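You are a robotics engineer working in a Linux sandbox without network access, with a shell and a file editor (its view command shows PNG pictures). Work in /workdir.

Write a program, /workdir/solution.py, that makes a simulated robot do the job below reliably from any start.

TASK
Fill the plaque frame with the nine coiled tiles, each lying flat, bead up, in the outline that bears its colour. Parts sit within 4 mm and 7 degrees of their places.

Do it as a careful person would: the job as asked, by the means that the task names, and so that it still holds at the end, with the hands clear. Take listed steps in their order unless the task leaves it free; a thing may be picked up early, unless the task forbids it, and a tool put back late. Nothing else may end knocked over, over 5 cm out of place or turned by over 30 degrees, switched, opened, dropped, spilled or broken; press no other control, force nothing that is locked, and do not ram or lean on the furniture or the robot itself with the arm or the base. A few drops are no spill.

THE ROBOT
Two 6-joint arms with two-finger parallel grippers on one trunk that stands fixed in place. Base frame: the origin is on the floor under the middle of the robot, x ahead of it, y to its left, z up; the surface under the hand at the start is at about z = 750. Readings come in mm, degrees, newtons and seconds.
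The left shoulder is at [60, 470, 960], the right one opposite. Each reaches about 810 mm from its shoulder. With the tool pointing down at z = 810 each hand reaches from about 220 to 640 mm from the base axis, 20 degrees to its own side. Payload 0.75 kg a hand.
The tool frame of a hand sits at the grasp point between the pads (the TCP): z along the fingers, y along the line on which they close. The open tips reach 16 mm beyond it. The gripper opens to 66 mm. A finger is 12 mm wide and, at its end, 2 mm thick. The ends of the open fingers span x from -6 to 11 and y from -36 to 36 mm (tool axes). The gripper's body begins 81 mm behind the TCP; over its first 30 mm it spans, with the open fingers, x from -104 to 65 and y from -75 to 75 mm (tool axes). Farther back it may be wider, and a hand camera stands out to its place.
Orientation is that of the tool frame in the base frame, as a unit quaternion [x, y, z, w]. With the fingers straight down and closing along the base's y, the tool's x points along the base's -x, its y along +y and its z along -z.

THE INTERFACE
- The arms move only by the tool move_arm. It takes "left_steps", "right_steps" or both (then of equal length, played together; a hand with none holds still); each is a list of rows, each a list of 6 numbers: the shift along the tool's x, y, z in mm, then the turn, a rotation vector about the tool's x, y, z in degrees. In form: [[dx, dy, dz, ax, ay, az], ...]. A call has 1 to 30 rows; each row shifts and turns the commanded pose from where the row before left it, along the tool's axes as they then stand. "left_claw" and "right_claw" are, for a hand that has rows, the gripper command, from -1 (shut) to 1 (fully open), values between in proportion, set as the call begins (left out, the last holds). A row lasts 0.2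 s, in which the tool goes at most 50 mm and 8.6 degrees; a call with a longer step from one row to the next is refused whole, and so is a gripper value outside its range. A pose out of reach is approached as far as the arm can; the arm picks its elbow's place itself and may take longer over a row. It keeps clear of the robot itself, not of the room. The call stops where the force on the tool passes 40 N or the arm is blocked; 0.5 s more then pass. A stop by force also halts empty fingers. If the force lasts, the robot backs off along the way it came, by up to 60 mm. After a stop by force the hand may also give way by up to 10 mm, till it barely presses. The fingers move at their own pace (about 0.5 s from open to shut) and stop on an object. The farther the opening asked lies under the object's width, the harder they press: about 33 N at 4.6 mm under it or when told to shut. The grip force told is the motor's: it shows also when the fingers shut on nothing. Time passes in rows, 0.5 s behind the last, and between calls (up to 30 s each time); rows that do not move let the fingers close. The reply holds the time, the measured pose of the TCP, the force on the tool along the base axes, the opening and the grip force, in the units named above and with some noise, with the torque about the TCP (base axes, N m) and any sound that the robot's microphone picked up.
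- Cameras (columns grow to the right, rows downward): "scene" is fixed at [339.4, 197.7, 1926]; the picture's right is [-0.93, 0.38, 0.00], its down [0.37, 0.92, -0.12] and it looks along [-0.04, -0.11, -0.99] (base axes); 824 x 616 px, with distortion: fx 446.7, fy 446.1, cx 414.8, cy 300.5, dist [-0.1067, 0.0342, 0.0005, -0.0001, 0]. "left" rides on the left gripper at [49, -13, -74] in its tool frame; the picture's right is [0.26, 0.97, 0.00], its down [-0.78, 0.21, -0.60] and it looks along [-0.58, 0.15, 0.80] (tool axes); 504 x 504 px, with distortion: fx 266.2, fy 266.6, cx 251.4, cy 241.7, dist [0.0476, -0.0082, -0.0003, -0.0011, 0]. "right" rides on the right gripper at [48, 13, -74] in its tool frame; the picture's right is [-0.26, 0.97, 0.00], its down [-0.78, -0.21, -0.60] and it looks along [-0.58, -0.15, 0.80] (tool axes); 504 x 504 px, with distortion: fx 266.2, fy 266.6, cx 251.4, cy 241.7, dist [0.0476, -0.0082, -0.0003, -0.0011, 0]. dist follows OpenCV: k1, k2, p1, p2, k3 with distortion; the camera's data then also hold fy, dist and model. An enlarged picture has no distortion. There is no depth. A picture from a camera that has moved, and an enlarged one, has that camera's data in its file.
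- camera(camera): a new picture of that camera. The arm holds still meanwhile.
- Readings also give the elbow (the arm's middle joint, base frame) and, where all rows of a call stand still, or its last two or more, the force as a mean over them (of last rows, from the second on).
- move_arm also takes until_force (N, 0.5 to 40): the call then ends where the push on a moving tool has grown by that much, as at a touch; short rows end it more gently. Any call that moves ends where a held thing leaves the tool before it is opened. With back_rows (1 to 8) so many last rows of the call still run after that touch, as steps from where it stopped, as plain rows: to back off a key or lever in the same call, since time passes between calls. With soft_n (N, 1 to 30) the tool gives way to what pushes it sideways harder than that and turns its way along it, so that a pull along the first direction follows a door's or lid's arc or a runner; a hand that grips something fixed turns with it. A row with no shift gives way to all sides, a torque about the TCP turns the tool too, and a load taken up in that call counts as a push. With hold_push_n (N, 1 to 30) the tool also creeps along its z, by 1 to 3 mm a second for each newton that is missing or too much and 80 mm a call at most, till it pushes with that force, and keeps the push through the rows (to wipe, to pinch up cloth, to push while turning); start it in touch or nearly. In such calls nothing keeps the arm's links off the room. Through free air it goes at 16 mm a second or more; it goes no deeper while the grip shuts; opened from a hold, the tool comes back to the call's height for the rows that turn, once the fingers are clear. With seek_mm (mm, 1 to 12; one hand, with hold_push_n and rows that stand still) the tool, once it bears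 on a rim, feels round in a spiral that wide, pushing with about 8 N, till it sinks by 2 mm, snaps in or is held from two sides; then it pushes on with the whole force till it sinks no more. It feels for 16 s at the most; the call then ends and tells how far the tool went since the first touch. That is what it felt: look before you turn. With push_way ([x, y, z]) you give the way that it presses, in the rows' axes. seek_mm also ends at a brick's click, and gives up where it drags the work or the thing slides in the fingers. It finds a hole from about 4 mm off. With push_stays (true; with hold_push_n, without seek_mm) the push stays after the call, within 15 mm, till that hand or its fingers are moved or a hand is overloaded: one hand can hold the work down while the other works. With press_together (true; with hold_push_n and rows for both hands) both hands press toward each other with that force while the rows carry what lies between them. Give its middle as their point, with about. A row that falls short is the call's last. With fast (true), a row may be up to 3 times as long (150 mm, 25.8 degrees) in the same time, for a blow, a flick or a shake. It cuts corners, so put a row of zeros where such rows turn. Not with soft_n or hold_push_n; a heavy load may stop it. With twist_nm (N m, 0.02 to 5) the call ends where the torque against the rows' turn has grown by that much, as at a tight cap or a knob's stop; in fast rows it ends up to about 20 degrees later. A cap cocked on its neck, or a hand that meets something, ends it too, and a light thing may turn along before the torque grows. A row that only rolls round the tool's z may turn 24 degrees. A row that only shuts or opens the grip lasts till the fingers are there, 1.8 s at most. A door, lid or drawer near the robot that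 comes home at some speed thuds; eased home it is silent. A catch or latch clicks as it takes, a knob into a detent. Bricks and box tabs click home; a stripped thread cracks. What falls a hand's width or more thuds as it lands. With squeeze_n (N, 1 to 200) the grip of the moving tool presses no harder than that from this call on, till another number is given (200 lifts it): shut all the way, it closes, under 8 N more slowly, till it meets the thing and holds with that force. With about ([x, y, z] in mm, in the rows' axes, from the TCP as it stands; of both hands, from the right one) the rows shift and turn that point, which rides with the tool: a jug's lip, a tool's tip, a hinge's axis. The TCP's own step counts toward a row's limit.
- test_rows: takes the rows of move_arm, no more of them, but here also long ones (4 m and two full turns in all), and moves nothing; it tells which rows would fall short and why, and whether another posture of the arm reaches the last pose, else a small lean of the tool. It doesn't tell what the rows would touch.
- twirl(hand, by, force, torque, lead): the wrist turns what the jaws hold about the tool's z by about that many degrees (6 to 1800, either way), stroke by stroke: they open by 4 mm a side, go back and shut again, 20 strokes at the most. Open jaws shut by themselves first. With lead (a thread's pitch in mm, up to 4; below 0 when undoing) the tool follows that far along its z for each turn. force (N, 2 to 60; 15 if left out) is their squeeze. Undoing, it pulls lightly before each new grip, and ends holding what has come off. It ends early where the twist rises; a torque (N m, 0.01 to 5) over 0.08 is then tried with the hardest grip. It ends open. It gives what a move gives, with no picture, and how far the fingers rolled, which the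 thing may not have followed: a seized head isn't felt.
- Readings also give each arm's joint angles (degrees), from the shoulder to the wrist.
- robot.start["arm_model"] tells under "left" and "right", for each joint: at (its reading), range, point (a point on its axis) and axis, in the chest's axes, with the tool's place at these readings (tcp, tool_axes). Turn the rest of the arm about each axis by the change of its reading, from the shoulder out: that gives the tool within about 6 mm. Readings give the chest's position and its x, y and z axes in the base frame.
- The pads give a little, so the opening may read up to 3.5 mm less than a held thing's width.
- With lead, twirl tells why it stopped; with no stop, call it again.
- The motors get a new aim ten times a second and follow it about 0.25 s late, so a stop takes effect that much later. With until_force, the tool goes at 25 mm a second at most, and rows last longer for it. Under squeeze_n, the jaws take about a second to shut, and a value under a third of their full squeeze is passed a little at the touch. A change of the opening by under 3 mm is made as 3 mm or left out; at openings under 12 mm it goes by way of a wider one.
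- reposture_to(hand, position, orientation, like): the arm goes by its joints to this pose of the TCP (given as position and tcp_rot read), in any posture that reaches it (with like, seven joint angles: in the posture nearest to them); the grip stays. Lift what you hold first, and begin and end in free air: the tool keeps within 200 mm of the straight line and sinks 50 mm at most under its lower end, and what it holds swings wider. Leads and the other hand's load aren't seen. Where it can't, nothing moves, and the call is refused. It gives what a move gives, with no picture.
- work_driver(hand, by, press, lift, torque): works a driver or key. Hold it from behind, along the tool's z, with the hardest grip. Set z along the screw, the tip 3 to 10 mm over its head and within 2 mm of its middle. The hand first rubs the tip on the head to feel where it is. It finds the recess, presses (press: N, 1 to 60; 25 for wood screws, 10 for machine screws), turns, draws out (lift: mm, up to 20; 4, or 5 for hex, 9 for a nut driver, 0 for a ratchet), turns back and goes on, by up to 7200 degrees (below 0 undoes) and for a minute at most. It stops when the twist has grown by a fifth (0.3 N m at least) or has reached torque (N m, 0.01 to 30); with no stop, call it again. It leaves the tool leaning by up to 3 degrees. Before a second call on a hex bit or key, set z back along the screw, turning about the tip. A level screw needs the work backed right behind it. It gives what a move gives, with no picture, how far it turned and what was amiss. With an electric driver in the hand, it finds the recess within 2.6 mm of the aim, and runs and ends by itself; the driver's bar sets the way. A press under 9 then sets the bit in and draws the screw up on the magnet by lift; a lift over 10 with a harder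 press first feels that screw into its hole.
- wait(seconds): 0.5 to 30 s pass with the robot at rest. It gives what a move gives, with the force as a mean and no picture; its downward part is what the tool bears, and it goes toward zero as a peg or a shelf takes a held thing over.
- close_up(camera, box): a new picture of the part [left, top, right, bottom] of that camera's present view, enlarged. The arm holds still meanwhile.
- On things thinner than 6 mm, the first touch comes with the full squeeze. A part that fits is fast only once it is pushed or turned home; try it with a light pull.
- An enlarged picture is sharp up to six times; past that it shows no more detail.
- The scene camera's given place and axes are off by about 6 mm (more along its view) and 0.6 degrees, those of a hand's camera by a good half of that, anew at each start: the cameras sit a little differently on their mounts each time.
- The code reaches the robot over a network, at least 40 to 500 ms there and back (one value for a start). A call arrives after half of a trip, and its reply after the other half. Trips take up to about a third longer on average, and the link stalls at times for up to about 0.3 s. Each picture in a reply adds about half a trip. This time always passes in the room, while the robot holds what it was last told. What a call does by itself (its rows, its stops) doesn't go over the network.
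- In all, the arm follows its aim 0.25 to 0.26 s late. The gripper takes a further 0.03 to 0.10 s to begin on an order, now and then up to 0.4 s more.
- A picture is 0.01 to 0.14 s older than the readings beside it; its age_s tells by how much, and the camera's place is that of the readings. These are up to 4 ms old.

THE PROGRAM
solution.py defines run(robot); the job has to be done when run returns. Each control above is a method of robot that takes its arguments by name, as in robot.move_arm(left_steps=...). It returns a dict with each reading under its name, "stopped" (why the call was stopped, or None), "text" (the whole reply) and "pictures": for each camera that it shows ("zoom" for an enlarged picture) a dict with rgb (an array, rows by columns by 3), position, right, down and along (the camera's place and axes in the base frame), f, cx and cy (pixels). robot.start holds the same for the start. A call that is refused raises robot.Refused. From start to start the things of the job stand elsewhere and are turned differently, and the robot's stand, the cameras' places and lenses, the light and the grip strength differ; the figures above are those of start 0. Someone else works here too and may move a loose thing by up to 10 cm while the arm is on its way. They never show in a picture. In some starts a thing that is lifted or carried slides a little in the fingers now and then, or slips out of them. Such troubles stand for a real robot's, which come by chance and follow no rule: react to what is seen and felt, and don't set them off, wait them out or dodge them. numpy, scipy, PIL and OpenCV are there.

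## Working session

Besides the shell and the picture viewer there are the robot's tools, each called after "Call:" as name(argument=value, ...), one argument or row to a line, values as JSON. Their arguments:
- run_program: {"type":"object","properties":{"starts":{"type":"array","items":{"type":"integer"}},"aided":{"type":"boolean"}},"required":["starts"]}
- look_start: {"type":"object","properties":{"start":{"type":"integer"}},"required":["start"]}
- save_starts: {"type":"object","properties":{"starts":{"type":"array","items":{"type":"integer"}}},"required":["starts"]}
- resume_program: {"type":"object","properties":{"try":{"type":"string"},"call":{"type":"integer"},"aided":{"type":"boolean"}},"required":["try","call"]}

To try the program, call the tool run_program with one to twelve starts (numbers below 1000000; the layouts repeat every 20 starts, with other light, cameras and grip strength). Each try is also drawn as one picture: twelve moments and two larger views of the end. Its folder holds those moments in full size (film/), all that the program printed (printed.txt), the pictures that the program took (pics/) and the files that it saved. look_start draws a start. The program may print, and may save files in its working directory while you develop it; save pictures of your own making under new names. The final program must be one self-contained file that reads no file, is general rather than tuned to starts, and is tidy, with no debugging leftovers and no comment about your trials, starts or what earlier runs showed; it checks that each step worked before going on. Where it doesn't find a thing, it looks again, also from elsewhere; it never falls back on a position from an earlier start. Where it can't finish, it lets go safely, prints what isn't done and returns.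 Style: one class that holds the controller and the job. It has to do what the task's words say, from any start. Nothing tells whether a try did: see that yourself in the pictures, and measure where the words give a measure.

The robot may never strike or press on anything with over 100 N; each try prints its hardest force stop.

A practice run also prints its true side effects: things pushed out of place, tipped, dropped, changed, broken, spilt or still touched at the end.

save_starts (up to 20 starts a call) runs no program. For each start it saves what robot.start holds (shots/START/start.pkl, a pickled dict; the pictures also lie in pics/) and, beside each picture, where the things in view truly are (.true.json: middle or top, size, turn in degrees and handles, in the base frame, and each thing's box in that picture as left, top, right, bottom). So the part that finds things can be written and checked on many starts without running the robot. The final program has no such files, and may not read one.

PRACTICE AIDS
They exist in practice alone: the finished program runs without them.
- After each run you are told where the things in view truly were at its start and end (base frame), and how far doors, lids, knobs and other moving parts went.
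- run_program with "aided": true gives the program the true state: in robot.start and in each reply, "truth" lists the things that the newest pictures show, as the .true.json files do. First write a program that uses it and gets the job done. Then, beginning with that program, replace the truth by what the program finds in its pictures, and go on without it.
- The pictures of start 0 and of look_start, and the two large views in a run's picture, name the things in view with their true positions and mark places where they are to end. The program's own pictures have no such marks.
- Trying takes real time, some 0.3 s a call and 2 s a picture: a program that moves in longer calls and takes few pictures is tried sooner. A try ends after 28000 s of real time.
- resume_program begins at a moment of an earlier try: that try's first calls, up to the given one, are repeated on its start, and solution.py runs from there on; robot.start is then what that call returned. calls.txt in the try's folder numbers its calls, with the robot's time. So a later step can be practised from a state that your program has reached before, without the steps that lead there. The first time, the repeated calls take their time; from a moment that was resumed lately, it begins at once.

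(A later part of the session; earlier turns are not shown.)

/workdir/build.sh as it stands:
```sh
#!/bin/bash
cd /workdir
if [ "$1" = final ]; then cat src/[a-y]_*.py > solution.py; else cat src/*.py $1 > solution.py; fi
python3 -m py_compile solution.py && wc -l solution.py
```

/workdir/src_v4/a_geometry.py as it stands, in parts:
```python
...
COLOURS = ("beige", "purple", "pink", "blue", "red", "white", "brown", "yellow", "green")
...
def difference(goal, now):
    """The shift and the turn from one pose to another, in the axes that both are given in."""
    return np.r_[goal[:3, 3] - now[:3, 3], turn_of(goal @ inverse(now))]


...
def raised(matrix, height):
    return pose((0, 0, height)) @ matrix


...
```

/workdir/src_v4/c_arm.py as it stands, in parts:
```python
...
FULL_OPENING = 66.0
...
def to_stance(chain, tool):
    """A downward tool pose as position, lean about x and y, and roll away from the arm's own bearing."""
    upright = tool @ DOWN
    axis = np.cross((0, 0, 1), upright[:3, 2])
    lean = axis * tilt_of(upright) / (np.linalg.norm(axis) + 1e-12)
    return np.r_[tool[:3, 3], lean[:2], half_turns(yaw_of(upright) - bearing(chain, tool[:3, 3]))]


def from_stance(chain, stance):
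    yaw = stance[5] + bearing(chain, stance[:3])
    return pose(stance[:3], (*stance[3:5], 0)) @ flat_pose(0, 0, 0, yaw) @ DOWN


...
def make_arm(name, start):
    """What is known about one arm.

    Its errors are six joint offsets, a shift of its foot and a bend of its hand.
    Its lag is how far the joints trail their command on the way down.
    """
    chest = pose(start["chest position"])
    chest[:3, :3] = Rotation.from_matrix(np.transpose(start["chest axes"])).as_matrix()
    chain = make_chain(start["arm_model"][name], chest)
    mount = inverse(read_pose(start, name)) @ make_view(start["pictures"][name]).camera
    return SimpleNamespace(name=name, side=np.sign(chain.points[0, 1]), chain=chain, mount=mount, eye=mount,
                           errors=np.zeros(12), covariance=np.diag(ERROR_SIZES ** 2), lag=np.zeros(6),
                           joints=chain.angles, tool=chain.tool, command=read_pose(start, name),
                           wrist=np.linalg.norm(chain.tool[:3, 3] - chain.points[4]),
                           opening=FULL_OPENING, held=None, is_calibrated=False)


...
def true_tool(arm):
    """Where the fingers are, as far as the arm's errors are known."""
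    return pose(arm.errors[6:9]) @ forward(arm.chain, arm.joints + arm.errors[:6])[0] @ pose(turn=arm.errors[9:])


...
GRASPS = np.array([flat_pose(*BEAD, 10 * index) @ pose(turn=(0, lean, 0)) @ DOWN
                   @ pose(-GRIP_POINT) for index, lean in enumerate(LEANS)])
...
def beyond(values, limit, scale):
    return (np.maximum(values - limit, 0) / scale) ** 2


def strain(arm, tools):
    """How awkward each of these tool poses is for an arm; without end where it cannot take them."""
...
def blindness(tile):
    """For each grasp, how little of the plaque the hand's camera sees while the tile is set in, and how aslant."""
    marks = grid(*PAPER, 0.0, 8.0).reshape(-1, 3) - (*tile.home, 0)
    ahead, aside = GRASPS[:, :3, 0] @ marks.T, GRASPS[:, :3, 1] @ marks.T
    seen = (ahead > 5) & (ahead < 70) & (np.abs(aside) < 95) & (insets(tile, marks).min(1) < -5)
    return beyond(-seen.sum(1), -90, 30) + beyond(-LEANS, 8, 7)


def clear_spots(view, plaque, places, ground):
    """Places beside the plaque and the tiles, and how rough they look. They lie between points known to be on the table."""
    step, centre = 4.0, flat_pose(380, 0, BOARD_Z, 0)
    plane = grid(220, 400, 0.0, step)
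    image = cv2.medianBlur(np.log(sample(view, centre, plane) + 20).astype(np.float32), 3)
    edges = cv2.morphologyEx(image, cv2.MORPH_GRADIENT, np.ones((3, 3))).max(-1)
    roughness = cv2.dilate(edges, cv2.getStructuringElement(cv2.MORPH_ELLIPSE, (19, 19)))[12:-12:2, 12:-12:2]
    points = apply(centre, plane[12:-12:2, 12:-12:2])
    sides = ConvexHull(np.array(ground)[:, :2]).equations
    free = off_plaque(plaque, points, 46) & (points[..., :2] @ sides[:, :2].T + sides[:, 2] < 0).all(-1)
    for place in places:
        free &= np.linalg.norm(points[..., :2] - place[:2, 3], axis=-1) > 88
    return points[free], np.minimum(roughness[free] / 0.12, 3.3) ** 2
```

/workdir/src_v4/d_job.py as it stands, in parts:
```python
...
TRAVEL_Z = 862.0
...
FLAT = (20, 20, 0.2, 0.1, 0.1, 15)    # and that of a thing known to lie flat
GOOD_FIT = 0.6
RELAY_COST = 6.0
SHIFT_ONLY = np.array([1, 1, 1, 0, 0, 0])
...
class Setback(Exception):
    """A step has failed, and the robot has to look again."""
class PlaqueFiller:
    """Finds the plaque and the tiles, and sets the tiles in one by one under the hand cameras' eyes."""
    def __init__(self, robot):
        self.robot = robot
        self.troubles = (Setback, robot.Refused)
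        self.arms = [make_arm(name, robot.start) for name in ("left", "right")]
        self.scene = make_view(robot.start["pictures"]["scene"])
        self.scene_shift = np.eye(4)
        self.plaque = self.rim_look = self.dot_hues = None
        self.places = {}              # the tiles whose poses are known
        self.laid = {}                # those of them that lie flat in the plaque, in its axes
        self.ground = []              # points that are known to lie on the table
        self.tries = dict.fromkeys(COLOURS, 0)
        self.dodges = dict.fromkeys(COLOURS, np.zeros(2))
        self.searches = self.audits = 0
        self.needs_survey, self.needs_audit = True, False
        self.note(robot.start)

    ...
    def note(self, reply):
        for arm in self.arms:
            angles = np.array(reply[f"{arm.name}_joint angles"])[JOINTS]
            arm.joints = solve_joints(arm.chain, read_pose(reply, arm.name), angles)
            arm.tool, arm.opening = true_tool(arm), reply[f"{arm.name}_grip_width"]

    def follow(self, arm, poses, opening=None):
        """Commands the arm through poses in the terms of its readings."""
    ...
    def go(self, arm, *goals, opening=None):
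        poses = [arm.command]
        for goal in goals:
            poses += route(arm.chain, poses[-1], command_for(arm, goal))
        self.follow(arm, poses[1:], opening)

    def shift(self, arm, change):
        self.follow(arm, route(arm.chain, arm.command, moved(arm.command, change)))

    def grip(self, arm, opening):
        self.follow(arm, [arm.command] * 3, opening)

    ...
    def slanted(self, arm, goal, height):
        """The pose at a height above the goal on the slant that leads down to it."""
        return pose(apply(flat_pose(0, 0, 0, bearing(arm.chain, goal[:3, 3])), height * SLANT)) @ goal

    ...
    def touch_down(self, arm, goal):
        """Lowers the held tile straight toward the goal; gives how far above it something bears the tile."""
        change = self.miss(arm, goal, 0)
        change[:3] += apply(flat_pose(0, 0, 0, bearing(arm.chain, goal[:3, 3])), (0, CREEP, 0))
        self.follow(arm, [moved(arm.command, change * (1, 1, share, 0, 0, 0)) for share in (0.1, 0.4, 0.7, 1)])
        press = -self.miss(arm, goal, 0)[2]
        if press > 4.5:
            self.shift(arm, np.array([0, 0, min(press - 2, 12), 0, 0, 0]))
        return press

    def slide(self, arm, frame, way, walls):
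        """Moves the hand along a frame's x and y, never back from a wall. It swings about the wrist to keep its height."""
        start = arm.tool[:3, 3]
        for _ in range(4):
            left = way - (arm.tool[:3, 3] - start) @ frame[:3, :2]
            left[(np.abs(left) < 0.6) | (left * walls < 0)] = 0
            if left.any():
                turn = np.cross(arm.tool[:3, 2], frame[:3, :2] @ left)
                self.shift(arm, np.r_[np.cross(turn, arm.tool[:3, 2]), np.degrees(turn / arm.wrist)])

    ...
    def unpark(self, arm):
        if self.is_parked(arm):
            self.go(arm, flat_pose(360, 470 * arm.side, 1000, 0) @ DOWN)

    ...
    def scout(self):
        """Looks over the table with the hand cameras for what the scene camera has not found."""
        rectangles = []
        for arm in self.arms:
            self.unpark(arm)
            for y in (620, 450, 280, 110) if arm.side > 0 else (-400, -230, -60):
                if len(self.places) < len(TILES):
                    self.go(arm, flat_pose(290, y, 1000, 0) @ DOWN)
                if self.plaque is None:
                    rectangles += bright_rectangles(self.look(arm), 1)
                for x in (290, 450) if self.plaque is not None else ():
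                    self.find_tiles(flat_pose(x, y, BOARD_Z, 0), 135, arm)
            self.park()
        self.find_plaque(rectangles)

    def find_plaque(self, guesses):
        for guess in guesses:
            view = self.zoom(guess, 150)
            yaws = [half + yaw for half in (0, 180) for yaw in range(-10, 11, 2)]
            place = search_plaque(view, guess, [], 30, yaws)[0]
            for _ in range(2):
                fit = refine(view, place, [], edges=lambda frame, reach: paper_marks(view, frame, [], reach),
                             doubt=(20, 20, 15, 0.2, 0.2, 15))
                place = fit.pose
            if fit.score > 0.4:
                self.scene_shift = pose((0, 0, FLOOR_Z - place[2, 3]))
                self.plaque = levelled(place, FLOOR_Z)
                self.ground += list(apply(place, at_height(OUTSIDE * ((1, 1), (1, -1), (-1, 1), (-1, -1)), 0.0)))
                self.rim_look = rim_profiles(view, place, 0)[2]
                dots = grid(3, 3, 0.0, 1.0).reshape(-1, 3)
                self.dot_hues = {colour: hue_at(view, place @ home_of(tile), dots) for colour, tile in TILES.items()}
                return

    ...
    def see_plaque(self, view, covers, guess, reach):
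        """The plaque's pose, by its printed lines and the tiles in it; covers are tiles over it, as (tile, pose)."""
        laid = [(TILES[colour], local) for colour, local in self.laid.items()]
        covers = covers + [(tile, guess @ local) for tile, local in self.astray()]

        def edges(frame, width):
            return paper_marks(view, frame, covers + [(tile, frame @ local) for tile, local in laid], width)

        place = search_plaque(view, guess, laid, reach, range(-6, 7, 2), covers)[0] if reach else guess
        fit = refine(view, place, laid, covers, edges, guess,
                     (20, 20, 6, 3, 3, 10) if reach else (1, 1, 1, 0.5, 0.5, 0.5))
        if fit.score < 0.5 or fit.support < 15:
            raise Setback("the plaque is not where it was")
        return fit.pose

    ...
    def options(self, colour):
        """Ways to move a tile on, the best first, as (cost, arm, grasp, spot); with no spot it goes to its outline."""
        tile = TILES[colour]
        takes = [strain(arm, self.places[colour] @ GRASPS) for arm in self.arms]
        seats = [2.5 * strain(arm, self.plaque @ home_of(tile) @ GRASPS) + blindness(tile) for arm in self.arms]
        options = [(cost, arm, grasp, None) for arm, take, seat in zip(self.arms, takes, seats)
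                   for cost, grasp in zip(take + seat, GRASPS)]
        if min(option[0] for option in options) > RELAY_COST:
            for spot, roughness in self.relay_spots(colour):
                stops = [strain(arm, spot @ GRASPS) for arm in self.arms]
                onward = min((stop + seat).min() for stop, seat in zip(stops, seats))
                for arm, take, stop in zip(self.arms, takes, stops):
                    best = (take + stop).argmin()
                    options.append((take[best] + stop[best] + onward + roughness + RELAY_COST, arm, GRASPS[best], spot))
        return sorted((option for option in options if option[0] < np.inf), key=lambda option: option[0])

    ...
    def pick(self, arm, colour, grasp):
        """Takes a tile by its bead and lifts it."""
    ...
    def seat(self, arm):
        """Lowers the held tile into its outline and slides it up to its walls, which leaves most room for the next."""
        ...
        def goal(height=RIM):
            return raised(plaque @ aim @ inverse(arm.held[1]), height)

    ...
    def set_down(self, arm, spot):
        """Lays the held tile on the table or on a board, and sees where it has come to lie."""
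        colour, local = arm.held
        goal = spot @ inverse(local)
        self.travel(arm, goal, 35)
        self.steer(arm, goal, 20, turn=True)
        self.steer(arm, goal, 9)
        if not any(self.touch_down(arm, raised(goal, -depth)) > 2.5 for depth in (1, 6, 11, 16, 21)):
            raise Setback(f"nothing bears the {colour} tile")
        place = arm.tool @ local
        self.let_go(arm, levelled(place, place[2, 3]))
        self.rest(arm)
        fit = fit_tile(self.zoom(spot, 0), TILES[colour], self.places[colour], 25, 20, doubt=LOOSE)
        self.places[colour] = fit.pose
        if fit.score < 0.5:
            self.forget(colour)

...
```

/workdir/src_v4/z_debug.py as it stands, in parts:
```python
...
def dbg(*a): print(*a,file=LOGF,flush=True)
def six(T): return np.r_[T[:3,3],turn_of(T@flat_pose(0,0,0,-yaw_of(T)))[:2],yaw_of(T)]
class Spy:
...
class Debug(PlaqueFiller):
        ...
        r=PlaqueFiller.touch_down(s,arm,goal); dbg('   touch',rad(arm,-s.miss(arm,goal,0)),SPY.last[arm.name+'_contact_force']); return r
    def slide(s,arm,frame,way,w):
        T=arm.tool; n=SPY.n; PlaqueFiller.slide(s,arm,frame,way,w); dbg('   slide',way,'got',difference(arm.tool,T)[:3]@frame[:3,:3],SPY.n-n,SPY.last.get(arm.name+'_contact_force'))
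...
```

```bash
cd /workdir && grep -h -B1 -A0 -E '^   touch' runs/02[012]*/debug.txt | grep -A1 'steer 1.5' | grep touch | sed 's/.*, \([-0-9.]*\)\]$/\1/' | sort -n | awk '{a[NR]=$1} END{print NR, a[int(NR*.5)], a[int(NR*.9)], a[NR-2], a[NR-1], a[NR]}'
python3 - <<'E'
p='src/d_job.py'; s=open(p).read()
s=s.replace('''            arm.tool, arm.opening = true_tool(arm), reply[f"{arm.name}_grip_width"]
''','''            arm.tool, arm.opening = true_tool(arm), reply[f"{arm.name}_grip_width"]
            arm.upward_force = reply[f"{arm.name}_contact_force"][2]
''')
s=s.replace('''        """Lowers the held tile straight toward the goal; gives how far above it something bears the tile."""
''','''        """Lowers the held tile straight toward the goal, and eases off if something bears it well above that."""
''')
s=s.replace('''            self.shift(arm, np.array([0, 0, min(press - 2, 12), 0, 0, 0]))
        return press
''','''            self.shift(arm, np.array([0, 0, min(press - 2, 12), 0, 0, 0]))

    def feel_down(self, arm):
        """Goes on down the slant in short steps until something bears the held tile."""
        start, force = arm.tool, arm.upward_force
        step = difference(self.slanted(arm, start, -2.5), start)
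        for depth in np.arange(2.5, 33, 2.5):
            self.shift(arm, step)
            if arm.upward_force > force + 6 or arm.tool[2, 3] > start[2, 3] - depth + 3:
                return
        raise Setback(f"nothing bears the {arm.held[0]} tile")
''')
s=s.replace('''        if not any(self.touch_down(arm, raised(goal, -depth)) > 2.5 for depth in (1, 6, 11, 16, 21)):
            raise Setback(f"nothing bears the {colour} tile")
''','''        self.feel_down(arm)
''')
s=s.replace("if fit.score < 0.5 or fit.support < 15:","if fit.score < 0.55 or fit.support < 12:")
s=s.replace('''        self.dodges = dict.fromkeys(COLOURS, np.zeros(2))
''','''        self.dodges = dict.fromkeys(COLOURS, np.zeros(2))
        self.failed_grasps = {colour: [] for colour in COLOURS}
''')
s=s.replace('''        takes = [strain(arm, self.places[colour] @ GRASPS) for arm in self.arms]
''','''        wariness = sum(3 * resemblance(grasp) for grasp in self.failed_grasps[colour])
        takes = [strain(arm, self.places[colour] @ GRASPS) + wariness for arm in self.arms]
''')
s=s.replace('''        self.unpark(arm)
        self.pick(arm, colour, grasp)
        if spot is None:
            self.seat(arm)
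        else:
            self.set_down(arm, spot)
''','''        self.unpark(arm)
        try:
            self.pick(arm, colour, grasp)
            if spot is None:
                self.seat(arm)
            else:
                self.set_down(arm, spot)
        except self.troubles:
            self.failed_grasps[colour].append(grasp)
            raise
''')
open(p,'w').write(s)
p='src/c_arm.py'; s=open(p).read()
s=s.replace("opening=FULL_OPENING, held=None, is_calibrated=False)","opening=FULL_OPENING, upward_force=0.0, held=None, is_calibrated=False)")
s=s.replace("beyond(-seen.sum(1), -90, 30)","beyond(-seen.sum(1), -90, 24)")
s=s.replace('''def clear_spots(''','''def resemblance(grasp):
    """For each grasp, how much it is like this one, from 0 to 1."""
    angles = np.degrees(Rotation.from_matrix(GRASPS[:, :3, :3] @ grasp[:3, :3].T).magnitude())
    return np.exp(-(angles / 35) ** 2)


def clear_spots(''')
open(p,'w').write(s)
p='src/z_debug.py'; s=open(p).read()
s=s.replace("    def slide(s,","""    def feel_down(s,arm):
        z=arm.tool[2,3]; f=arm.upward_force; n=SPY.n; PlaqueFiller.feel_down(s,arm); dbg('   feel',SPY.n-n,'sank %.1f force %.1f -> %.1f'%(z-arm.tool[2,3],f,arm.upward_force))
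    def slide(s,""")
open(p,'w').write(s)
E
cp src/c_arm.py /tmp/c_new.py; python3 t36.py 0 20; echo; sed -i 's/-90, 24)/-90, 30)/' src/c_arm.py; python3 t36.py 0 20; cp /tmp/c_new.py src/c_arm.py
```

```text
210 3.1 7.3 12.8 13.1 14.1
0 [351  87] gr:l be:l12/467 pi:l br:l bl:r19(272,-64):l pu:r19(256,-64):l wh:r ye:r13/604 re:l
1 [435  90] gr:l be:l pi:l18/612 br:l bl:r25(344,-64):l8/489 pu:r26(344,-64):l9/562 wh:r21/617 ye:r24(344,-64):l7/504 re:l
2 [329 164] gr:l be:l6/393 pi:l br:l pu:l11/437 wh:r17(264,-16):l ye:r17(264,-16):l bl:r17(296,0):l re:l5/410
3 [360 174] gr:l pi:l be:l br:l pu:l5/451 bl:r7(288,8):l wh:r6(288,8):l ye:r7(288,8):l re:l
4 [330 193] gr:l be:l19/384 pi:l br:l pu:l bl:r9(344,0):l ye:r9(344,0):l wh:r10(344,0):l re:l9/391
5 [423 145] be:l gr:l pi:l6/560 br:l bl:r22(328,8):l pu:r18(328,0):l ye:r18(328,8):l wh:r18(328,8):l re:l
6 [404 165] be:l pi:l gr:l br:l pu:r13(360,-8):l bl:r15(360,-8):l ye:r12(360,-8):l wh:r12(360,-8):l re:l
7 [325  35] gr:l be:l pi:l9/588 br:l pu:r20/586 bl:r24/622 ye:r wh:r re:l
8 [383 128] be:l gr:l pi:l br:l pu:l5/501 bl:r18(288,-24):l wh:r17(288,-24):l ye:r17(288,-24):l re:l
9 [458 203] gr:l be:l5/497 pi:l5/553 br:l pu:l8/514 bl:r51(376,16):l ye:r21(376,0):l wh:r22(376,16):l re:l
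10 [335 190] gr:l be:l7/386 pi:l br:l bl:l6/348 pu:l wh:r9(344,0):l ye:r9(344,0):l re:l
11 [345 170] gr:l be:l pi:l br:l pu:l15/446 bl:r17(280,8):l wh:r17(264,16):l ye:r17(304,0):l re:l
12 [368 137] gr:l be:l pi:l6/532 br:l bl:r12(328,-48):l pu:r12(328,-48):l ye:r10(328,-48):l wh:r11(328,-48):l re:l
13 [312 181] gr:l be:l pi:l br:l pu:l bl:l ye:r10(264,-56):l wh:r9(264,-56):l re:l
14 [324 136] gr:l be:l8/410 pi:l br:l bl:r17(256,-24):l pu:r19(264,-24):l ye:r17(256,-24):l wh:r13/603 re:l
15 [314  84] gr:l be:l pi:l br:l bl:r13(256,-72):l wh:r pu:r13(256,-72):l ye:r6/588 re:l
16 [354 234] gr:l be:l6/379 pi:l6/456 br:l bl:l6/334 pu:l6/406 ye:r17(288,0):l wh:r17(256,16):l re:l
17 [325 164] gr:l be:l10(256,-32):l pi:l br:l6/330 bl:r8(256,-32):l pu:r8(264,-32):l wh:r7(256,-32):l ye:r11(256,-32):l re:l
18 [378  33] gr:l6/569 be:l pi:l23/617 br:l bl:r37(288,-128):l20/486 pu:r21/617 ye:r wh:r re:l
19 [477 255] gr:l be:l pi:l5/543 br:l bl:l7/439 pu:l ye:r18(416,-24):l8/425 wh:r18(416,-24):l8/497 re:l

0 [351  87] gr:l be:l12/467 pi:l br:l bl:r19(272,-64):l pu:r19(256,-64):l wh:r ye:r13/604 re:l
1 [435  90] gr:l be:l pi:l18/612 br:l bl:r25(344,-64):l8/489 pu:r26(344,-64):l9/562 wh:r21/617 ye:r24(344,-64):l7/504 re:l
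2 [329 164] gr:l be:l pi:l br:l pu:l11/437 wh:r17(264,-16):l ye:r17(264,-16):l bl:r17(296,0):l re:l5/410
3 [360 174] gr:l pi:l be:l br:l pu:l5/451 bl:r7(288,8):l wh:r6(288,8):l ye:r7(288,8):l re:l
4 [330 193] gr:l be:l19/384 pi:l br:l pu:l bl:r9(344,0):l ye:r9(344,0):l wh:r10(344,0):l re:l9/391
5 [423 145] be:l gr:l pi:l6/560 br:l bl:r22(328,8):l pu:r18(328,0):l ye:r18(328,8):l wh:r18(328,8):l re:l
6 [404 165] be:l pi:l gr:l br:l pu:r13(360,-8):l bl:r15(360,-8):l ye:r12(360,-8):l wh:r12(360,-8):l re:l
7 [325  35] gr:l be:l pi:l9/588 br:l pu:r20/586 bl:r24/622 ye:r wh:r re:l
8 [383 128] be:l gr:l pi:l br:l pu:l bl:r18(288,-24):l wh:r17(288,-24):l ye:r17(288,-24):l re:l
9 [458 203] gr:l be:l5/497 pi:l5/553 br:l pu:l8/514 bl:r51(376,16):l ye:r21(376,0):l wh:r22(376,16):l re:l
10 [335 190] gr:l be:l7/386 pi:l br:l bl:l6/352 pu:l wh:r9(344,0):l ye:r9(344,0):l re:l
11 [345 170] gr:l be:l pi:l br:l pu:l14/446 bl:r17(280,8):l wh:r17(264,16):l ye:r17(304,0):l re:l
12 [368 137] gr:l be:l pi:l6/532 br:l bl:r12(328,-48):l pu:r11(328,-48):l ye:r10(328,-48):l wh:r11(328,-48):l re:l
13 [312 181] gr:l be:l pi:l br:l pu:l bl:l ye:r10(264,-56):l wh:r9(264,-56):l re:l
14 [324 136] gr:l be:l7/404 pi:l br:l bl:r17(256,-24):l pu:r19(264,-24):l ye:r17(256,-24):l wh:r13/603 re:l
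15 [314  84] gr:l be:l pi:l br:l bl:r13(256,-72):l wh:r pu:r13(256,-72):l ye:r6/588 re:l
16 [354 234] gr:l be:l pi:l6/455 br:l bl:l6/334 pu:l6/406 ye:r17(288,0):l wh:r17(256,16):l re:l
17 [325 164] gr:l be:l8/399 pi:l br:l6/330 bl:l7/364 pu:r8(264,-32):l wh:r7(256,-32):l ye:r11(256,-32):l re:l
18 [378  33] gr:l6/569 be:l pi:l23/617 br:l bl:r37(288,-128):l20/486 pu:r20/617 ye:r wh:r re:l
19 [477 255] gr:l be:l pi:l5/543 br:l bl:l7/439 pu:l ye:r18(416,-24):l8/425 wh:r18(416,-24):l8/497 re:l
```

```bash
cd /workdir && python3 - <<'E'
p='src/d_job.py'; s=open(p).read()
s=s.replace("onward = min((stop + seat).min() for stop, seat in zip(stops, seats))","onward = min((stop + seat + wariness).min() for stop, seat in zip(stops, seats))")
open(p,'w').write(s)
E
./build.sh; cat b2.py; cat chk.py
```

```text
1599 solution.py
import re,sys
for run in sys.argv[1:]:
    print('=====',run); o=''
    for l in open(f'runs/{run}/debug.txt'):
        l=re.sub(r'\s+',' ',l).replace('[ ','[').replace(',','').strip()
        if 'PLAN' in l:
            m=re.match(r'#(\d+) PLAN (\w+) (\w+) take \[(.*?)\] put \[(.*?)\] (relay )?tilt (\d+)',l); p=m[5].split()
            o+=f"\n#{m[1]} {m[2][:3]} {m[3][0]} ({p[0]},{p[1]} {p[3]},{p[4]}){' RELAY' if m[6] else ''}{' t'+m[7] if int(m[7])>4 else ''} "
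        elif l.startswith('near') and 'False' in l: o+='N'
        elif l.startswith('steer 1.5'): o+='.'
        elif l.startswith('DOWN'): m=re.match(r'DOWN \w+ (\[.*?\]) z \[(.*?)\]',l); o+=f' D{m[1]}z{max(map(float,m[2].split())):.0f} '
        elif l.startswith('NOTFLAT'): o+=' '+l
        elif 'SETBACK' in l: o+=' SB:'+l.split(':',1)[1][:50]
        elif l.startswith('!!'): o+=' !!'+l[3:60]
        elif l.startswith('tips'): o+=l+' '
        elif l.startswith('test'): o+='T'
        elif 'LAID' in l: laid=l
        elif l.startswith('time'): o+='\n'+re.sub(r"'(\w\w)\w*':",r'\1',laid)+' '+l[:9]
    print(o)
"""paste: plaque x y yaw then nine x y z yaw, one try a line"""
from lib import *
import sys
for l in sys.stdin:
    v=list(map(float,l.split())); P=flat_pose(v[1],v[2],0,v[3]); e=[]
    for c,(x,y,z,yaw) in zip(TRUTH,np.reshape(v[4:],(9,4))):
        t=TILES[c]; h=apply(P,(*(t.home+(t.corners.max(0)+t.corners.min(0))/2),0)); e.append((np.hypot(x-h[0],y-h[1]),abs(yaw-v[3]),z))
    e=np.array(e); print(int(v[0]),'worst %.1f mm (%s) %.0f deg, z %.0f..%.0f'%(e[:,0].max(),TRUTH[e[:,0].argmax()],e[:,1].max(),e[:,2].min(),e[:,2].max()))
```

Call:
run_program(
  starts=[30,37,34],
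)

```text
start 30: the program ran to its end; ended at 825 s after 465 calls; force stops 0; side effects: none; picture: runs/023_start30/film.png
truly, at the start (base frame, mm): plaque frame middle [335.0, 190.0, 758.0], turned -90.0 degrees; coiled tile middle [256.0, 554.0, 770.0], turned -48.0 degrees; coiled tile middle [251.0, -210.0, 770.0], turned -48.0 degrees; coiled tile middle [376.0, 362.0, 770.0], turned 66.0 degrees; coiled tile middle [432.0, 27.0, 768.0], turned -62.0 degrees; coiled tile middle [263.0, 642.0, 770.0], turned 2.0 degrees; coiled tile middle [417.0, -148.0, 770.0], turned -112.0 degrees; coiled tile middle [246.0, 425.0, 770.0], turned 97.0 degrees; coiled tile middle [278.0, -34.0, 770.0], turned -110.0 degrees; coiled tile middle [406.0, 495.0, 770.0], turned -159.0 degrees; tile board middle [325.0, -108.0, 754.0], turned -90.0 degrees; black ribbon middle [467.0, 201.0, 751.0], its own corners [[447.0, 411.0, 751.0], [447.0, -2.0, 751.0], [517.0, -77.0, 751.0], [488.0, 502.0, 751.0]], 100% lying open; bare cardboard frame middle [530.0, 175.0, 752.0], turned -95.0 degrees; bare cardboard frame middle [535.0, 45.0, 752.0], turned -82.0 degrees; fully wound handle middle [535.0, -205.0, 754.0], turned -22.0 degrees; loaded glue stick middle [625.0, 299.0, 883.0], slid to 0.0 (shut -28.0, open 72.0)
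truly, at the end (base frame, mm): plaque frame middle [340.0, 188.0, 758.0], turned -91.0 degrees; coiled tile middle [299.0, 248.0, 770.0], turned -91.0 degrees; coiled tile middle [296.0, 189.0, 771.0], turned -90.0 degrees; coiled tile middle [296.0, 129.0, 770.0], turned -91.0 degrees; coiled tile middle [340.0, 246.0, 771.0], turned -90.0 degrees; coiled tile middle [340.0, 187.0, 771.0], turned -91.0 degrees; coiled tile middle [339.0, 128.0, 770.0], turned -91.0 degrees; coiled tile middle [384.0, 245.0, 771.0], turned -91.0 degrees; coiled tile middle [384.0, 186.0, 771.0], turned -91.0 degrees; coiled tile middle [382.0, 129.0, 770.0], turned -91.0 degrees; lining cloth middle [-128.0, -909.0, 766.0], its own corners [[-289.0, -1029.0, 766.0], [10.0, -1042.0, 767.0], [26.0, -798.0, 766.0], [-272.0, -786.0, 766.0]], 100% lying open; sewing desk lid middle [346.0, -961.0, 759.0], turned to -0.0 degrees (shut 0.0, open 100.0); tile board middle [312.0, 490.0, 754.0], turned -91.0 degrees; bead jar middle [50.0, -1130.0, 813.0], turned -90.0 degrees
truly, parts that move: loaded glue stick slides from -28 (shut) to 72 (open) mm: 0 at the start, 0 to 0 on the way, 0 at the end; sewing desk lid turns from 0 (shut) to 100 (open) degrees: -0 at the start, -0 to -0 on the way, -0 at the end; glue gun trigger turns from 0 (shut) to 20 (open) degrees: -0 at the start, -0 to -0 on the way, -0 at the end; wire stand turns from 105 (shut) to 0 (open) degrees: 0 at the start, 0 to 0 on the way, 0 at the end
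Setback: the purple tile has moved.
Setback: the purple tile is not where it was.
All nine tiles lie in their outlines.

start 37: the program ran to its end; ended at 988 s after 488 calls; force stops 0; side effects: none; picture: runs/023_start37/film.png
truly, at the start (base frame, mm): plaque frame middle [325.0, 164.0, 758.0], turned -93.0 degrees; coiled tile middle [241.0, 485.0, 770.0], turned -6.0 degrees; coiled tile middle [229.0, -316.0, 770.0], turned -95.0 degrees; coiled tile middle [371.0, 334.0, 770.0], turned 62.0 degrees; coiled tile middle [386.0, -22.0, 770.0], turned -72.0 degrees; coiled tile middle [265.0, 606.0, 770.0], turned 33.0 degrees; coiled tile middle [325.0, -312.0, 770.0], turned -91.0 degrees; coiled tile middle [244.0, 398.0, 770.0], turned 79.0 degrees; coiled tile middle [259.0, -154.0, 770.0], turned -169.0 degrees; coiled tile middle [380.0, 458.0, 770.0], turned 95.0 degrees; black ribbon middle [467.0, 151.0, 751.0], its own corners [[447.0, 361.0, 751.0], [447.0, -52.0, 751.0], [517.0, -127.0, 751.0], [488.0, 452.0, 751.0]], 100% lying open; bare cardboard frame middle [530.0, 125.0, 752.0], turned -95.0 degrees; bare cardboard frame middle [535.0, -5.0, 752.0], turned -82.0 degrees; loose twine end middle [523.0, -441.0, 752.0]; tile board middle [318.0, -159.0, 754.0], turned -86.0 degrees; fully wound handle middle [535.0, -255.0, 754.0], turned -22.0 degrees
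truly, at the end (base frame, mm): plaque frame middle [326.0, 166.0, 758.0], turned -93.0 degrees; coiled tile middle [288.0, 228.0, 771.0], turned -94.0 degrees; coiled tile middle [282.0, 169.0, 771.0], turned -93.0 degrees; coiled tile middle [279.0, 109.0, 770.0], turned -93.0 degrees; coiled tile middle [329.0, 225.0, 770.0], turned -94.0 degrees; coiled tile middle [326.0, 167.0, 771.0], turned -93.0 degrees; coiled tile middle [322.0, 107.0, 771.0], turned -93.0 degrees; coiled tile middle [373.0, 221.0, 771.0], turned -93.0 degrees; coiled tile middle [370.0, 163.0, 770.0], turned -93.0 degrees; coiled tile middle [365.0, 105.0, 770.0], turned -93.0 degrees; lining cloth middle [-129.0, -959.0, 766.0], its own corners [[-289.0, -1079.0, 766.0], [10.0, -1092.0, 767.0], [26.0, -848.0, 766.0], [-272.0, -836.0, 766.0]], 100% lying open; sewing desk lid middle [346.0, -1011.0, 759.0], turned to -0.0 degrees (shut 0.0, open 100.0)
truly, parts that move: sewing desk lid turns from 0 (shut) to 100 (open) degrees: -0 at the start, -0 to -0 on the way, -0 at the end; loaded glue stick slides from -28 (shut) to 72 (open) mm: 0 at the start, 0 to 0 on the way, 0 at the end; glue gun trigger turns from 0 (shut) to 20 (open) degrees: -0 at the start, -0 to -0 on the way, -0 at the end; wire stand turns from 105 (shut) to 0 (open) degrees: 0 at the start, 0 to 0 on the way, 0 at the end
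Setback: the yellow tile is not where it was.
All nine tiles lie in their outlines.

start 34: the program ran to its end; ended at 745 s after 487 calls; force stops 0; side effects: none; picture: runs/023_start34/film.png
truly, at the start (base frame, mm): plaque frame middle [324.0, 136.0, 758.0], turned -84.0 degrees; coiled tile middle [382.0, 577.0, 770.0], turned 13.0 degrees; coiled tile middle [276.0, -301.0, 770.0], turned -122.0 degrees; coiled tile middle [397.0, 306.0, 770.0], turned -166.0 degrees; coiled tile middle [407.0, -59.0, 770.0], turned -4.0 degrees; coiled tile middle [262.0, 548.0, 770.0], turned 41.0 degrees; coiled tile middle [407.0, -320.0, 770.0], turned -116.0 degrees; coiled tile middle [248.0, 413.0, 770.0], turned 48.0 degrees; coiled tile middle [245.0, -127.0, 770.0], turned -135.0 degrees; coiled tile middle [378.0, 424.0, 770.0], turned 142.0 degrees; fully wound handle middle [535.0, -255.0, 754.0], turned -22.0 degrees; tile board middle [326.0, -172.0, 754.0], turned -88.0 degrees; loose twine end middle [523.0, -441.0, 752.0]; black ribbon middle [467.0, 151.0, 751.0], its own corners [[447.0, 361.0, 751.0], [447.0, -52.0, 751.0], [517.0, -127.0, 751.0], [488.0, 452.0, 751.0]], 100% lying open; bare cardboard frame middle [535.0, -5.0, 752.0], turned -82.0 degrees; bare cardboard frame middle [530.0, 125.0, 752.0], turned -95.0 degrees
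truly, at the end (base frame, mm): plaque frame middle [325.0, 140.0, 758.0], turned -83.0 degrees; coiled tile middle [276.0, 193.0, 770.0], turned -83.0 degrees; coiled tile middle [281.0, 135.0, 770.0], turned -83.0 degrees; coiled tile middle [289.0, 75.0, 770.0], turned -83.0 degrees; coiled tile middle [319.0, 200.0, 770.0], turned -83.0 degrees; coiled tile middle [325.0, 139.0, 771.0], turned -84.0 degrees; coiled tile middle [331.0, 81.0, 771.0], turned -83.0 degrees; coiled tile middle [361.0, 202.0, 770.0], turned -83.0 degrees; coiled tile middle [369.0, 145.0, 770.0], turned -83.0 degrees; coiled tile middle [373.0, 87.0, 771.0], turned -83.0 degrees; lining cloth middle [-129.0, -959.0, 766.0], its own corners [[-289.0, -1079.0, 766.0], [10.0, -1092.0, 767.0], [26.0, -848.0, 766.0], [-272.0, -836.0, 766.0]], 100% lying open
truly, parts that move: loaded glue stick slides from -28 (shut) to 72 (open) mm: 0 at the start, 0 to 0 on the way, 0 at the end; glue gun trigger turns from 0 (shut) to 20 (open) degrees: -0 at the start, -0 to -0 on the way, -0 at the end; wire stand turns from 105 (shut) to 0 (open) degrees: 0 at the start, 0 to 0 on the way, 0 at the end
Setback: the white tile has moved.
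All nine tiles lie in their outlines.
```

```bash
cd /workdir && python3 b2.py 023_start30 023_start37 023_start34; grep -h feel runs/023*/debug.txt | tr '\n' ';'; echo; grep -h 'plaque score' runs/023*/debug.txt | grep -E '758\.[0-9 ]* +-?0\.0?[0-9 ]* +-?0\.0' | awk '{print $4}' | sort -n | awk '{a[NR]=$1} END{print NR, a[1],a[2],a[3],a[int(NR*.5)], a[NR]}'; for r in runs/023*; do grep -m3 'plaque score' $r/debug.txt | cut -c1-60; done
```

```text
===== 023_start30
tips [0.2 0.69 -4.33] 0.75 tips [1.66 -0.89 5.67] 0.37 tips [1.86 -1.09 6.33] 0.49 tips [1.86 -1.09 6.33] 0.60 
#45 gre l (267,133 0,0) NN. D[-3.4 -0.2 0.2]z1 
#79 bei l (352,255 -4,-22) .. D[-0.6 -2. -0. ]z1 
#115 pin l (356,129 5,-6) . D[-3.6 -2.4 -0.6]z1 
#144 bro l (340,-30 -7,-13) RELAY 
#169 bro l (274,258 15,0) . D[-0.1 2.1 -0.3]z2 
#195 blu l (318,260 -15,3) t12 N. D[0.2 -1.3 0.2]z0 
#233 pur l (360,195 0,0)  SB: the purple tile has moved
#241 pur r (297,6 0,0) RELAY  SB: the purple tile is not where it was
#256 pur r (286,9 0,0) RELAY N
#283 pur l (359,191 0,0) . D[-0.2 -0.8 0.1]z1 
#313 whi r (281,6 0,0) RELAY 
#346 whi l (311,132 0,0) . D[-1.4 -1. 0.2]z2 
#375 yel r (282,3 14,5) RELAY 
#407 yel l (269,190 0,0) . D[-0.2 -0.7 1. ]z2 
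#435 red l (318,190 8,0) . D[0.3 0.2 0.2]z1 
#463 LAID {gr [0.6 -1.3 0.1] be [-1.0 0.2 0.1] pi [1.1 1.0 0.1] br [-1.0 -1.2 0.1] bl [0.3 -0.8 0.4] pu [0.9 1.0 -0.1] wh [1.1 0.6 0.1] ye [-0.2 -1.1 0.1] re [0.2 -0.1 -0.1]} known 9 time 1081
===== 023_start37
tips [-0. -1.57 4.33] 0.81 tips [0.89 -1.77 1. ] 0.50 tips [0.89 -1.86 1.33] 0.64 
#37 gre l (268,110 0,0) N. D[-2.7 -0.1 -0.1]z1 
#69 bei l (258,-36 -13,7) RELAY 
#92 bei l (365,227 0,0) . D[1.9 -0.6 0. ]z2 
#127 pin l (359,100 0,0) .. D[-2.6 -2.8 -0. ]z2 
#164 bro l (259,-36 -11,10) RELAY 
#188 bro l (275,232 0,0) . D[1.3 0.5 -0.2]z1 
#216 blu l (319,237 -8,2) . D[0.4 -0.7 -0.1]z1 
#245 pur r (274,-41 0,0) RELAY NN
#275 pur l (358,169 0,0) N. D[0.8 -1.3 -0. ]z2 
#306 whi r (258,-40 0,0) RELAY 
#329 whi l (309,111 0,0) . D[-2.9 -0.5 -0.3]z2 
#367 yel r (260,-46 25,14) RELAY t14 
#391 yel l (270,175 0,0)  SB: the yellow tile is not where it was
#404 yel r (273,-30 0,0) RELAY 
#429 yel l (269,171 0,0) . D[0.3 -0.7 -0.4]z2 
#458 red l (317,172 0,0) . D[-0.5 -0.2 -0.5]z1 
#486 LAID {gr [0.7 -1.3 0.1] be [-1.0 0.8 0.1] pi [1.1 1.0 0.1] br [-0.6 -0.9 -1.1] bl [-0.2 -0.2 -0.6] pu [-0.1 0.9 0.3] wh [1.0 0.1 0.1] ye [0.2 -1.3 -0.0] re [-0.8 -0.2 0.1]} known 9 time 1221
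===== 023_start34
tips [0.69 -1.58 -6.33] 0.74 tips [-1.38 -2.26 2.33] 0.49 tips [-1.38 -2.26 2. ] 0.58 
#37 gre l (287,70 0,0) N. D[-0.5 1.6 0.2]z-0 
#69 bei l (366,195 8,1) N.. D[2.9 -1. -0. ]z2 
#106 pin l (377,81 0,0) . D[-0.7 -2.5 0.3]z2 
#135 bro l (279,199 0,0) . D[0.9 2. 0.3]z2 
#163 blu r (258,-25 0,0) RELAY N
#199 blu l (317,201 0,0) . D[1.5 -1.9 0.6]z2 
#234 pur r (282,-51 7,4) RELAY 
#258 pur l (367,143 7,-4) .. D[0.9 -2.8 0.8]z1 
#296 yel r (274,-56 0,0) RELAY 
#320 yel l (279,132 -8,0) .. D[0.2 0.1 -0.8]z1 
#357 whi r (273,-54 0,0) RELAY 
#381 whi l (328,79 1,-8)  SB: the white tile has moved
#391 whi r (310,-16 0,0) RELAY 
#416 whi l (330,76 7,-4) .. D[0. -1.6 0. ]z0 
#453 red l (326,141 0,0) . D[0.2 -1.1 0.1]z0 
#485 LAID {gr [1.0 -1.3 0.0] be [-0.6 0.4 0.1] pi [0.8 -1.1 0.2] br [-0.3 -1.5 -0.0] bl [-1.1 0.7 -0.0] pu [0.2 0.7 -0.4] ye [0.5 -1.4 0.0] wh [0.8 -0.5 -0.5] re [0.1 -0.9 -0.8]} known 9 time 1028
   feel 4 sank 8.0 force 2.3 -> 8.7;   feel 6 sank 12.6 force 2.6 -> 9.1;   feel 5 sank 10.3 force 3.0 -> 10.2;   feel 6 sank 11.6 force 1.0 -> 13.6;   feel 5 sank 11.1 force 1.6 -> 8.0;   feel 6 sank 13.3 force 2.8 -> 10.6;   feel 6 sank 10.1 force 2.5 -> 9.4;   feel 6 sank 11.1 force 1.4 -> 10.9;   feel 6 sank 10.9 force 2.5 -> 8.3;   feel 5 sank 8.6 force 2.7 -> 6.0;   feel 6 sank 10.5 force 2.2 -> 12.7;   feel 7 sank 13.0 force 1.9 -> 8.9;   feel 5 sank 8.8 force 2.0 -> 6.7;   feel 6 sank 10.0 force 1.9 -> 9.3;   feel 5 sank 9.3 force 2.2 -> 12.2;
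17 0.81 0.85 0.86 0.92 0.96
  #40 plaque score 0.97 sup 274 [311.27 195.38 752.73  -0.07
  #40 plaque score 0.97 sup 274 [311.27 195.38 752.77  -0.11
  #59 plaque score 0.87 sup 113 [315.11 202.09 758.65   2.07
  #32 plaque score 0.97 sup 250 [325.22 136.09 758.26  -0.05
  #32 plaque score 0.97 sup 250 [325.21 136.09 758.14  -0.06
  #49 plaque score 0.95 sup 102 [333.66 139.87 761.22   3.68
  #32 plaque score 0.90 sup 274 [315.6  169.62 770.82   0.02
  #32 plaque score 0.90 sup 274 [315.6  169.62 770.84   0.05
  #51 plaque score 0.89 sup 132 [313.91 168.53 756.14  -1.43
```

```bash
cd /workdir && python3 - <<'E'
p='src/d_job.py'; s=open(p).read()
s=s.replace("if fit.score > 0.4:\n                self.scene_shift","if fit.score > FAIR_FIT:\n                self.scene_shift")
s=s.replace("if fit.score > 0.4:\n                break","if fit.score > FAIR_FIT:\n                break")
s=s.replace("if fit.score < 0.55 or fit.support < 12:","if fit.score < FAIR_FIT or fit.support < 12:")
s=s.replace("GOOD_FIT = 0.6\n","FAIR_FIT, GOOD_FIT = 0.55, 0.6\n")
open(p,'w').write(s)
E
cat > x_drop.py <<'E'

class Dropper(Debug):
    done=None
    def travel(s,arm,goal,height,opening=None):
        if s.done is None: s.done=set(); s.rng=np.random.default_rng(int(abs(s.robot.start['left_position'][0])*10))
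        if arm.held and arm.held[0] not in s.done and len(s.laid) in (0,2,4,6,8):
            s.done.add(arm.held[0]); share={0:0.0,2:0.5,4:0.75,6:s.rng.uniform(),8:0.9}[len(s.laid)]
            over=s.slanted(arm,goal,max(TRAVEL_Z-goal[2,3],height+25))
            a,b=to_stance(arm.chain,arm.tool),to_stance(arm.chain,over)
            s.go(arm,from_stance(arm.chain,a+(b-a)*max(share,.02)))
            dbg('!! DROP',arm.held[0],share,six(arm.tool@arm.held[1]),'in plaque',six(inverse(s.plaque)@arm.tool@arm.held[1]))
            s.grip(arm,22); s.grip(arm,0)
        Debug.travel(s,arm,goal,height,opening)
def run(robot):
    global SPY
    SPY=Spy(robot); job=Dropper(SPY); t=time.time()
    try: job.run()
    finally:
        dbg('time',time.time()-t); pickle.dump(REC,open('rec.pkl','wb'))
E
./build.sh x_drop.py
```

```text
1618 solution.py
```

Call:
run_program(
  starts=[3,13],
  aided=true,
)

```text
start 3: the program ran to its end; ended at 1096 s after 655 calls; force stops 0; side effects: none; picture: runs/024_start3/film.png
truly, at the start (base frame, mm): plaque frame middle [360.0, 174.0, 758.0], turned -91.0 degrees; coiled tile middle [382.0, 625.0, 770.0], turned -99.0 degrees; coiled tile middle [230.0, -265.0, 770.0], turned 100.0 degrees; coiled tile middle [373.0, 376.0, 770.0], turned -100.0 degrees; coiled tile middle [425.0, -90.0, 769.0], turned 50.0 degrees; coiled tile middle [286.0, 601.0, 770.0], turned 93.0 degrees; coiled tile middle [361.0, -242.0, 770.0], turned -123.0 degrees; coiled tile middle [235.0, 497.0, 770.0], turned 172.0 degrees; coiled tile middle [235.0, -28.0, 770.0], turned 160.0 degrees; coiled tile middle [375.0, 473.0, 770.0], turned 94.0 degrees; black ribbon middle [467.0, 201.0, 751.0], its own corners [[447.0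, 411.0, 751.0], [447.0, -2.0, 751.0], [517.0, -77.0, 751.0], [488.0, 502.0, 751.0]], 100% lying open; bare cardboard frame middle [530.0, 175.0, 752.0], turned -95.0 degrees; bare cardboard frame middle [535.0, 45.0, 752.0], turned -82.0 degrees; tile board middle [319.0, -112.0, 754.0], turned -88.0 degrees; loaded glue stick middle [625.0, 299.0, 883.0], slid to 0.0 (shut -28.0, open 72.0); glue gun middle [640.0, 231.0, 827.0], turned -78.0 degrees
truly, at the end (base frame, mm): plaque frame middle [355.0, 173.0, 758.0], turned -91.0 degrees; coiled tile middle [314.0, 233.0, 770.0], turned -91.0 degrees; coiled tile middle [311.0, 174.0, 770.0], turned -91.0 degrees; coiled tile middle [311.0, 113.0, 771.0], turned -91.0 degrees; coiled tile middle [356.0, 232.0, 771.0], turned -90.0 degrees; coiled tile middle [355.0, 171.0, 770.0], turned -90.0 degrees; coiled tile middle [352.0, 113.0, 770.0], turned -91.0 degrees; coiled tile middle [400.0, 229.0, 770.0], turned -91.0 degrees; coiled tile middle [398.0, 170.0, 770.0], turned -88.0 degrees; coiled tile middle [397.0, 114.0, 770.0], turned -91.0 degrees; lining cloth middle [-128.0, -909.0, 766.0], its own corners [[-289.0, -1029.0, 766.0], [10.0, -1042.0, 767.0], [26.0, -798.0, 766.0], [-272.0, -786.0, 766.0]], 100% lying open; sewing desk lid middle [346.0, -961.0, 759.0], turned to -0.0 degrees (shut 0.0, open 100.0); bead jar middle [50.0, -1130.0, 813.0], turned -90.0 degrees
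truly, parts that move: loaded glue stick slides from -28 (shut) to 72 (open) mm: 0 at the start, 0 to 0 on the way, 0 at the end; sewing desk lid turns from 0 (shut) to 100 (open) degrees: -0 at the start, -0 to -0 on the way, -0 at the end; wire stand turns from 105 (shut) to 0 (open) degrees: 0 at the start, 0 to 0 on the way, 0 at the end; glue gun trigger turns from 0 (shut) to 20 (open) degrees: -0 at the start, -0 to -0 on the way, -0 at the end
Setback: the green tile slipped out of the fingers.
Setback: the pink tile is not where it was.
Setback: the beige tile slipped out of the fingers.
Setback: the purple tile slipped out of the fingers.
Setback: the white tile slipped out of the fingers.
Setback: the red tile slipped out of the fingers.
Setback: the blue tile slipped out of the fingers.
All nine tiles lie in their outlines.

start 13: the program ran to its end; ended at 1041 s after 724 calls; force stops 0; side effects: none; picture: runs/024_start13/film.png
truly, at the start (base frame, mm): plaque frame middle [312.0, 181.0, 758.0], turned -90.0 degrees; coiled tile middle [271.0, 637.0, 770.0], turned 11.0 degrees; coiled tile middle [239.0, -164.0, 770.0], turned 94.0 degrees; coiled tile middle [424.0, 361.0, 770.0], turned -58.0 degrees; coiled tile middle [376.0, 0.0, 770.0], turned -135.0 degrees; coiled tile middle [287.0, 543.0, 770.0], turned -103.0 degrees; coiled tile middle [366.0, -245.0, 770.0], turned 94.0 degrees; coiled tile middle [316.0, 392.0, 770.0], turned 3.0 degrees; coiled tile middle [266.0, 0.0, 770.0], turned -27.0 degrees; coiled tile middle [390.0, 508.0, 770.0], turned -90.0 degrees; tile board middle [307.0, -129.0, 754.0], turned -89.0 degrees; fully wound handle middle [535.0, -205.0, 754.0], turned -22.0 degrees;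 black ribbon middle [467.0, 202.0, 751.0], its own corners [[447.0, 412.0, 751.0], [447.0, -2.0, 751.0], [517.0, -77.0, 751.0], [488.0, 502.0, 751.0]], 100% lying open; bare cardboard frame middle [535.0, 45.0, 752.0], turned -82.0 degrees; bare cardboard frame middle [530.0, 175.0, 752.0], turned -95.0 degrees; loose twine end middle [523.0, -390.0, 752.0]
truly, at the end (base frame, mm): plaque frame middle [311.0, 184.0, 758.0], turned -89.0 degrees; coiled tile middle [269.0, 243.0, 770.0], turned -90.0 degrees; coiled tile middle [268.0, 185.0, 771.0], turned -89.0 degrees; coiled tile middle [269.0, 125.0, 770.0], turned -90.0 degrees; coiled tile middle [310.0, 244.0, 770.0], turned -90.0 degrees; coiled tile middle [330.0, 226.0, 789.0], turned -92.0 degrees; coiled tile middle [312.0, 125.0, 771.0], turned -89.0 degrees; coiled tile middle [355.0, 242.0, 770.0], turned -89.0 degrees; coiled tile middle [356.0, 182.0, 770.0], turned -89.0 degrees; coiled tile middle [355.0, 126.0, 770.0], turned -89.0 degrees; lining cloth middle [-128.0, -909.0, 766.0], its own corners [[-288.0, -1029.0, 766.0], [10.0, -1042.0, 767.0], [27.0, -798.0, 766.0], [-272.0, -786.0, 766.0]], 100% lying open; sewing desk lid middle [346.0, -961.0, 759.0], turned to -0.0 degrees (shut 0.0, open 100.0); bead jar middle [50.0, -1130.0, 813.0], turned -90.0 degrees
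truly, parts that move: sewing desk lid turns from 0 (shut) to 100 (open) degrees: -0 at the start, -0 to -0 on the way, -0 at the end; loaded glue stick slides from -28 (shut) to 72 (open) mm: 0 at the start, 0 to 0 on the way, 0 at the end; glue gun trigger turns from 0 (shut) to 20 (open) degrees: -0 at the start, -0 to -0 on the way, -0 at the end; wire stand turns from 105 (shut) to 0 (open) degrees: 0 at the start, 0 to 0 on the way, 0 at the end
Setback: the green tile slipped out of the fingers.
Setback: the pink tile slipped out of the fingers.
Setback: the purple tile slipped out of the fingers.
Setback: the yellow tile slipped out of the fingers.
Setback: the red tile slipped out of the fingers.
Not in place: red.
```

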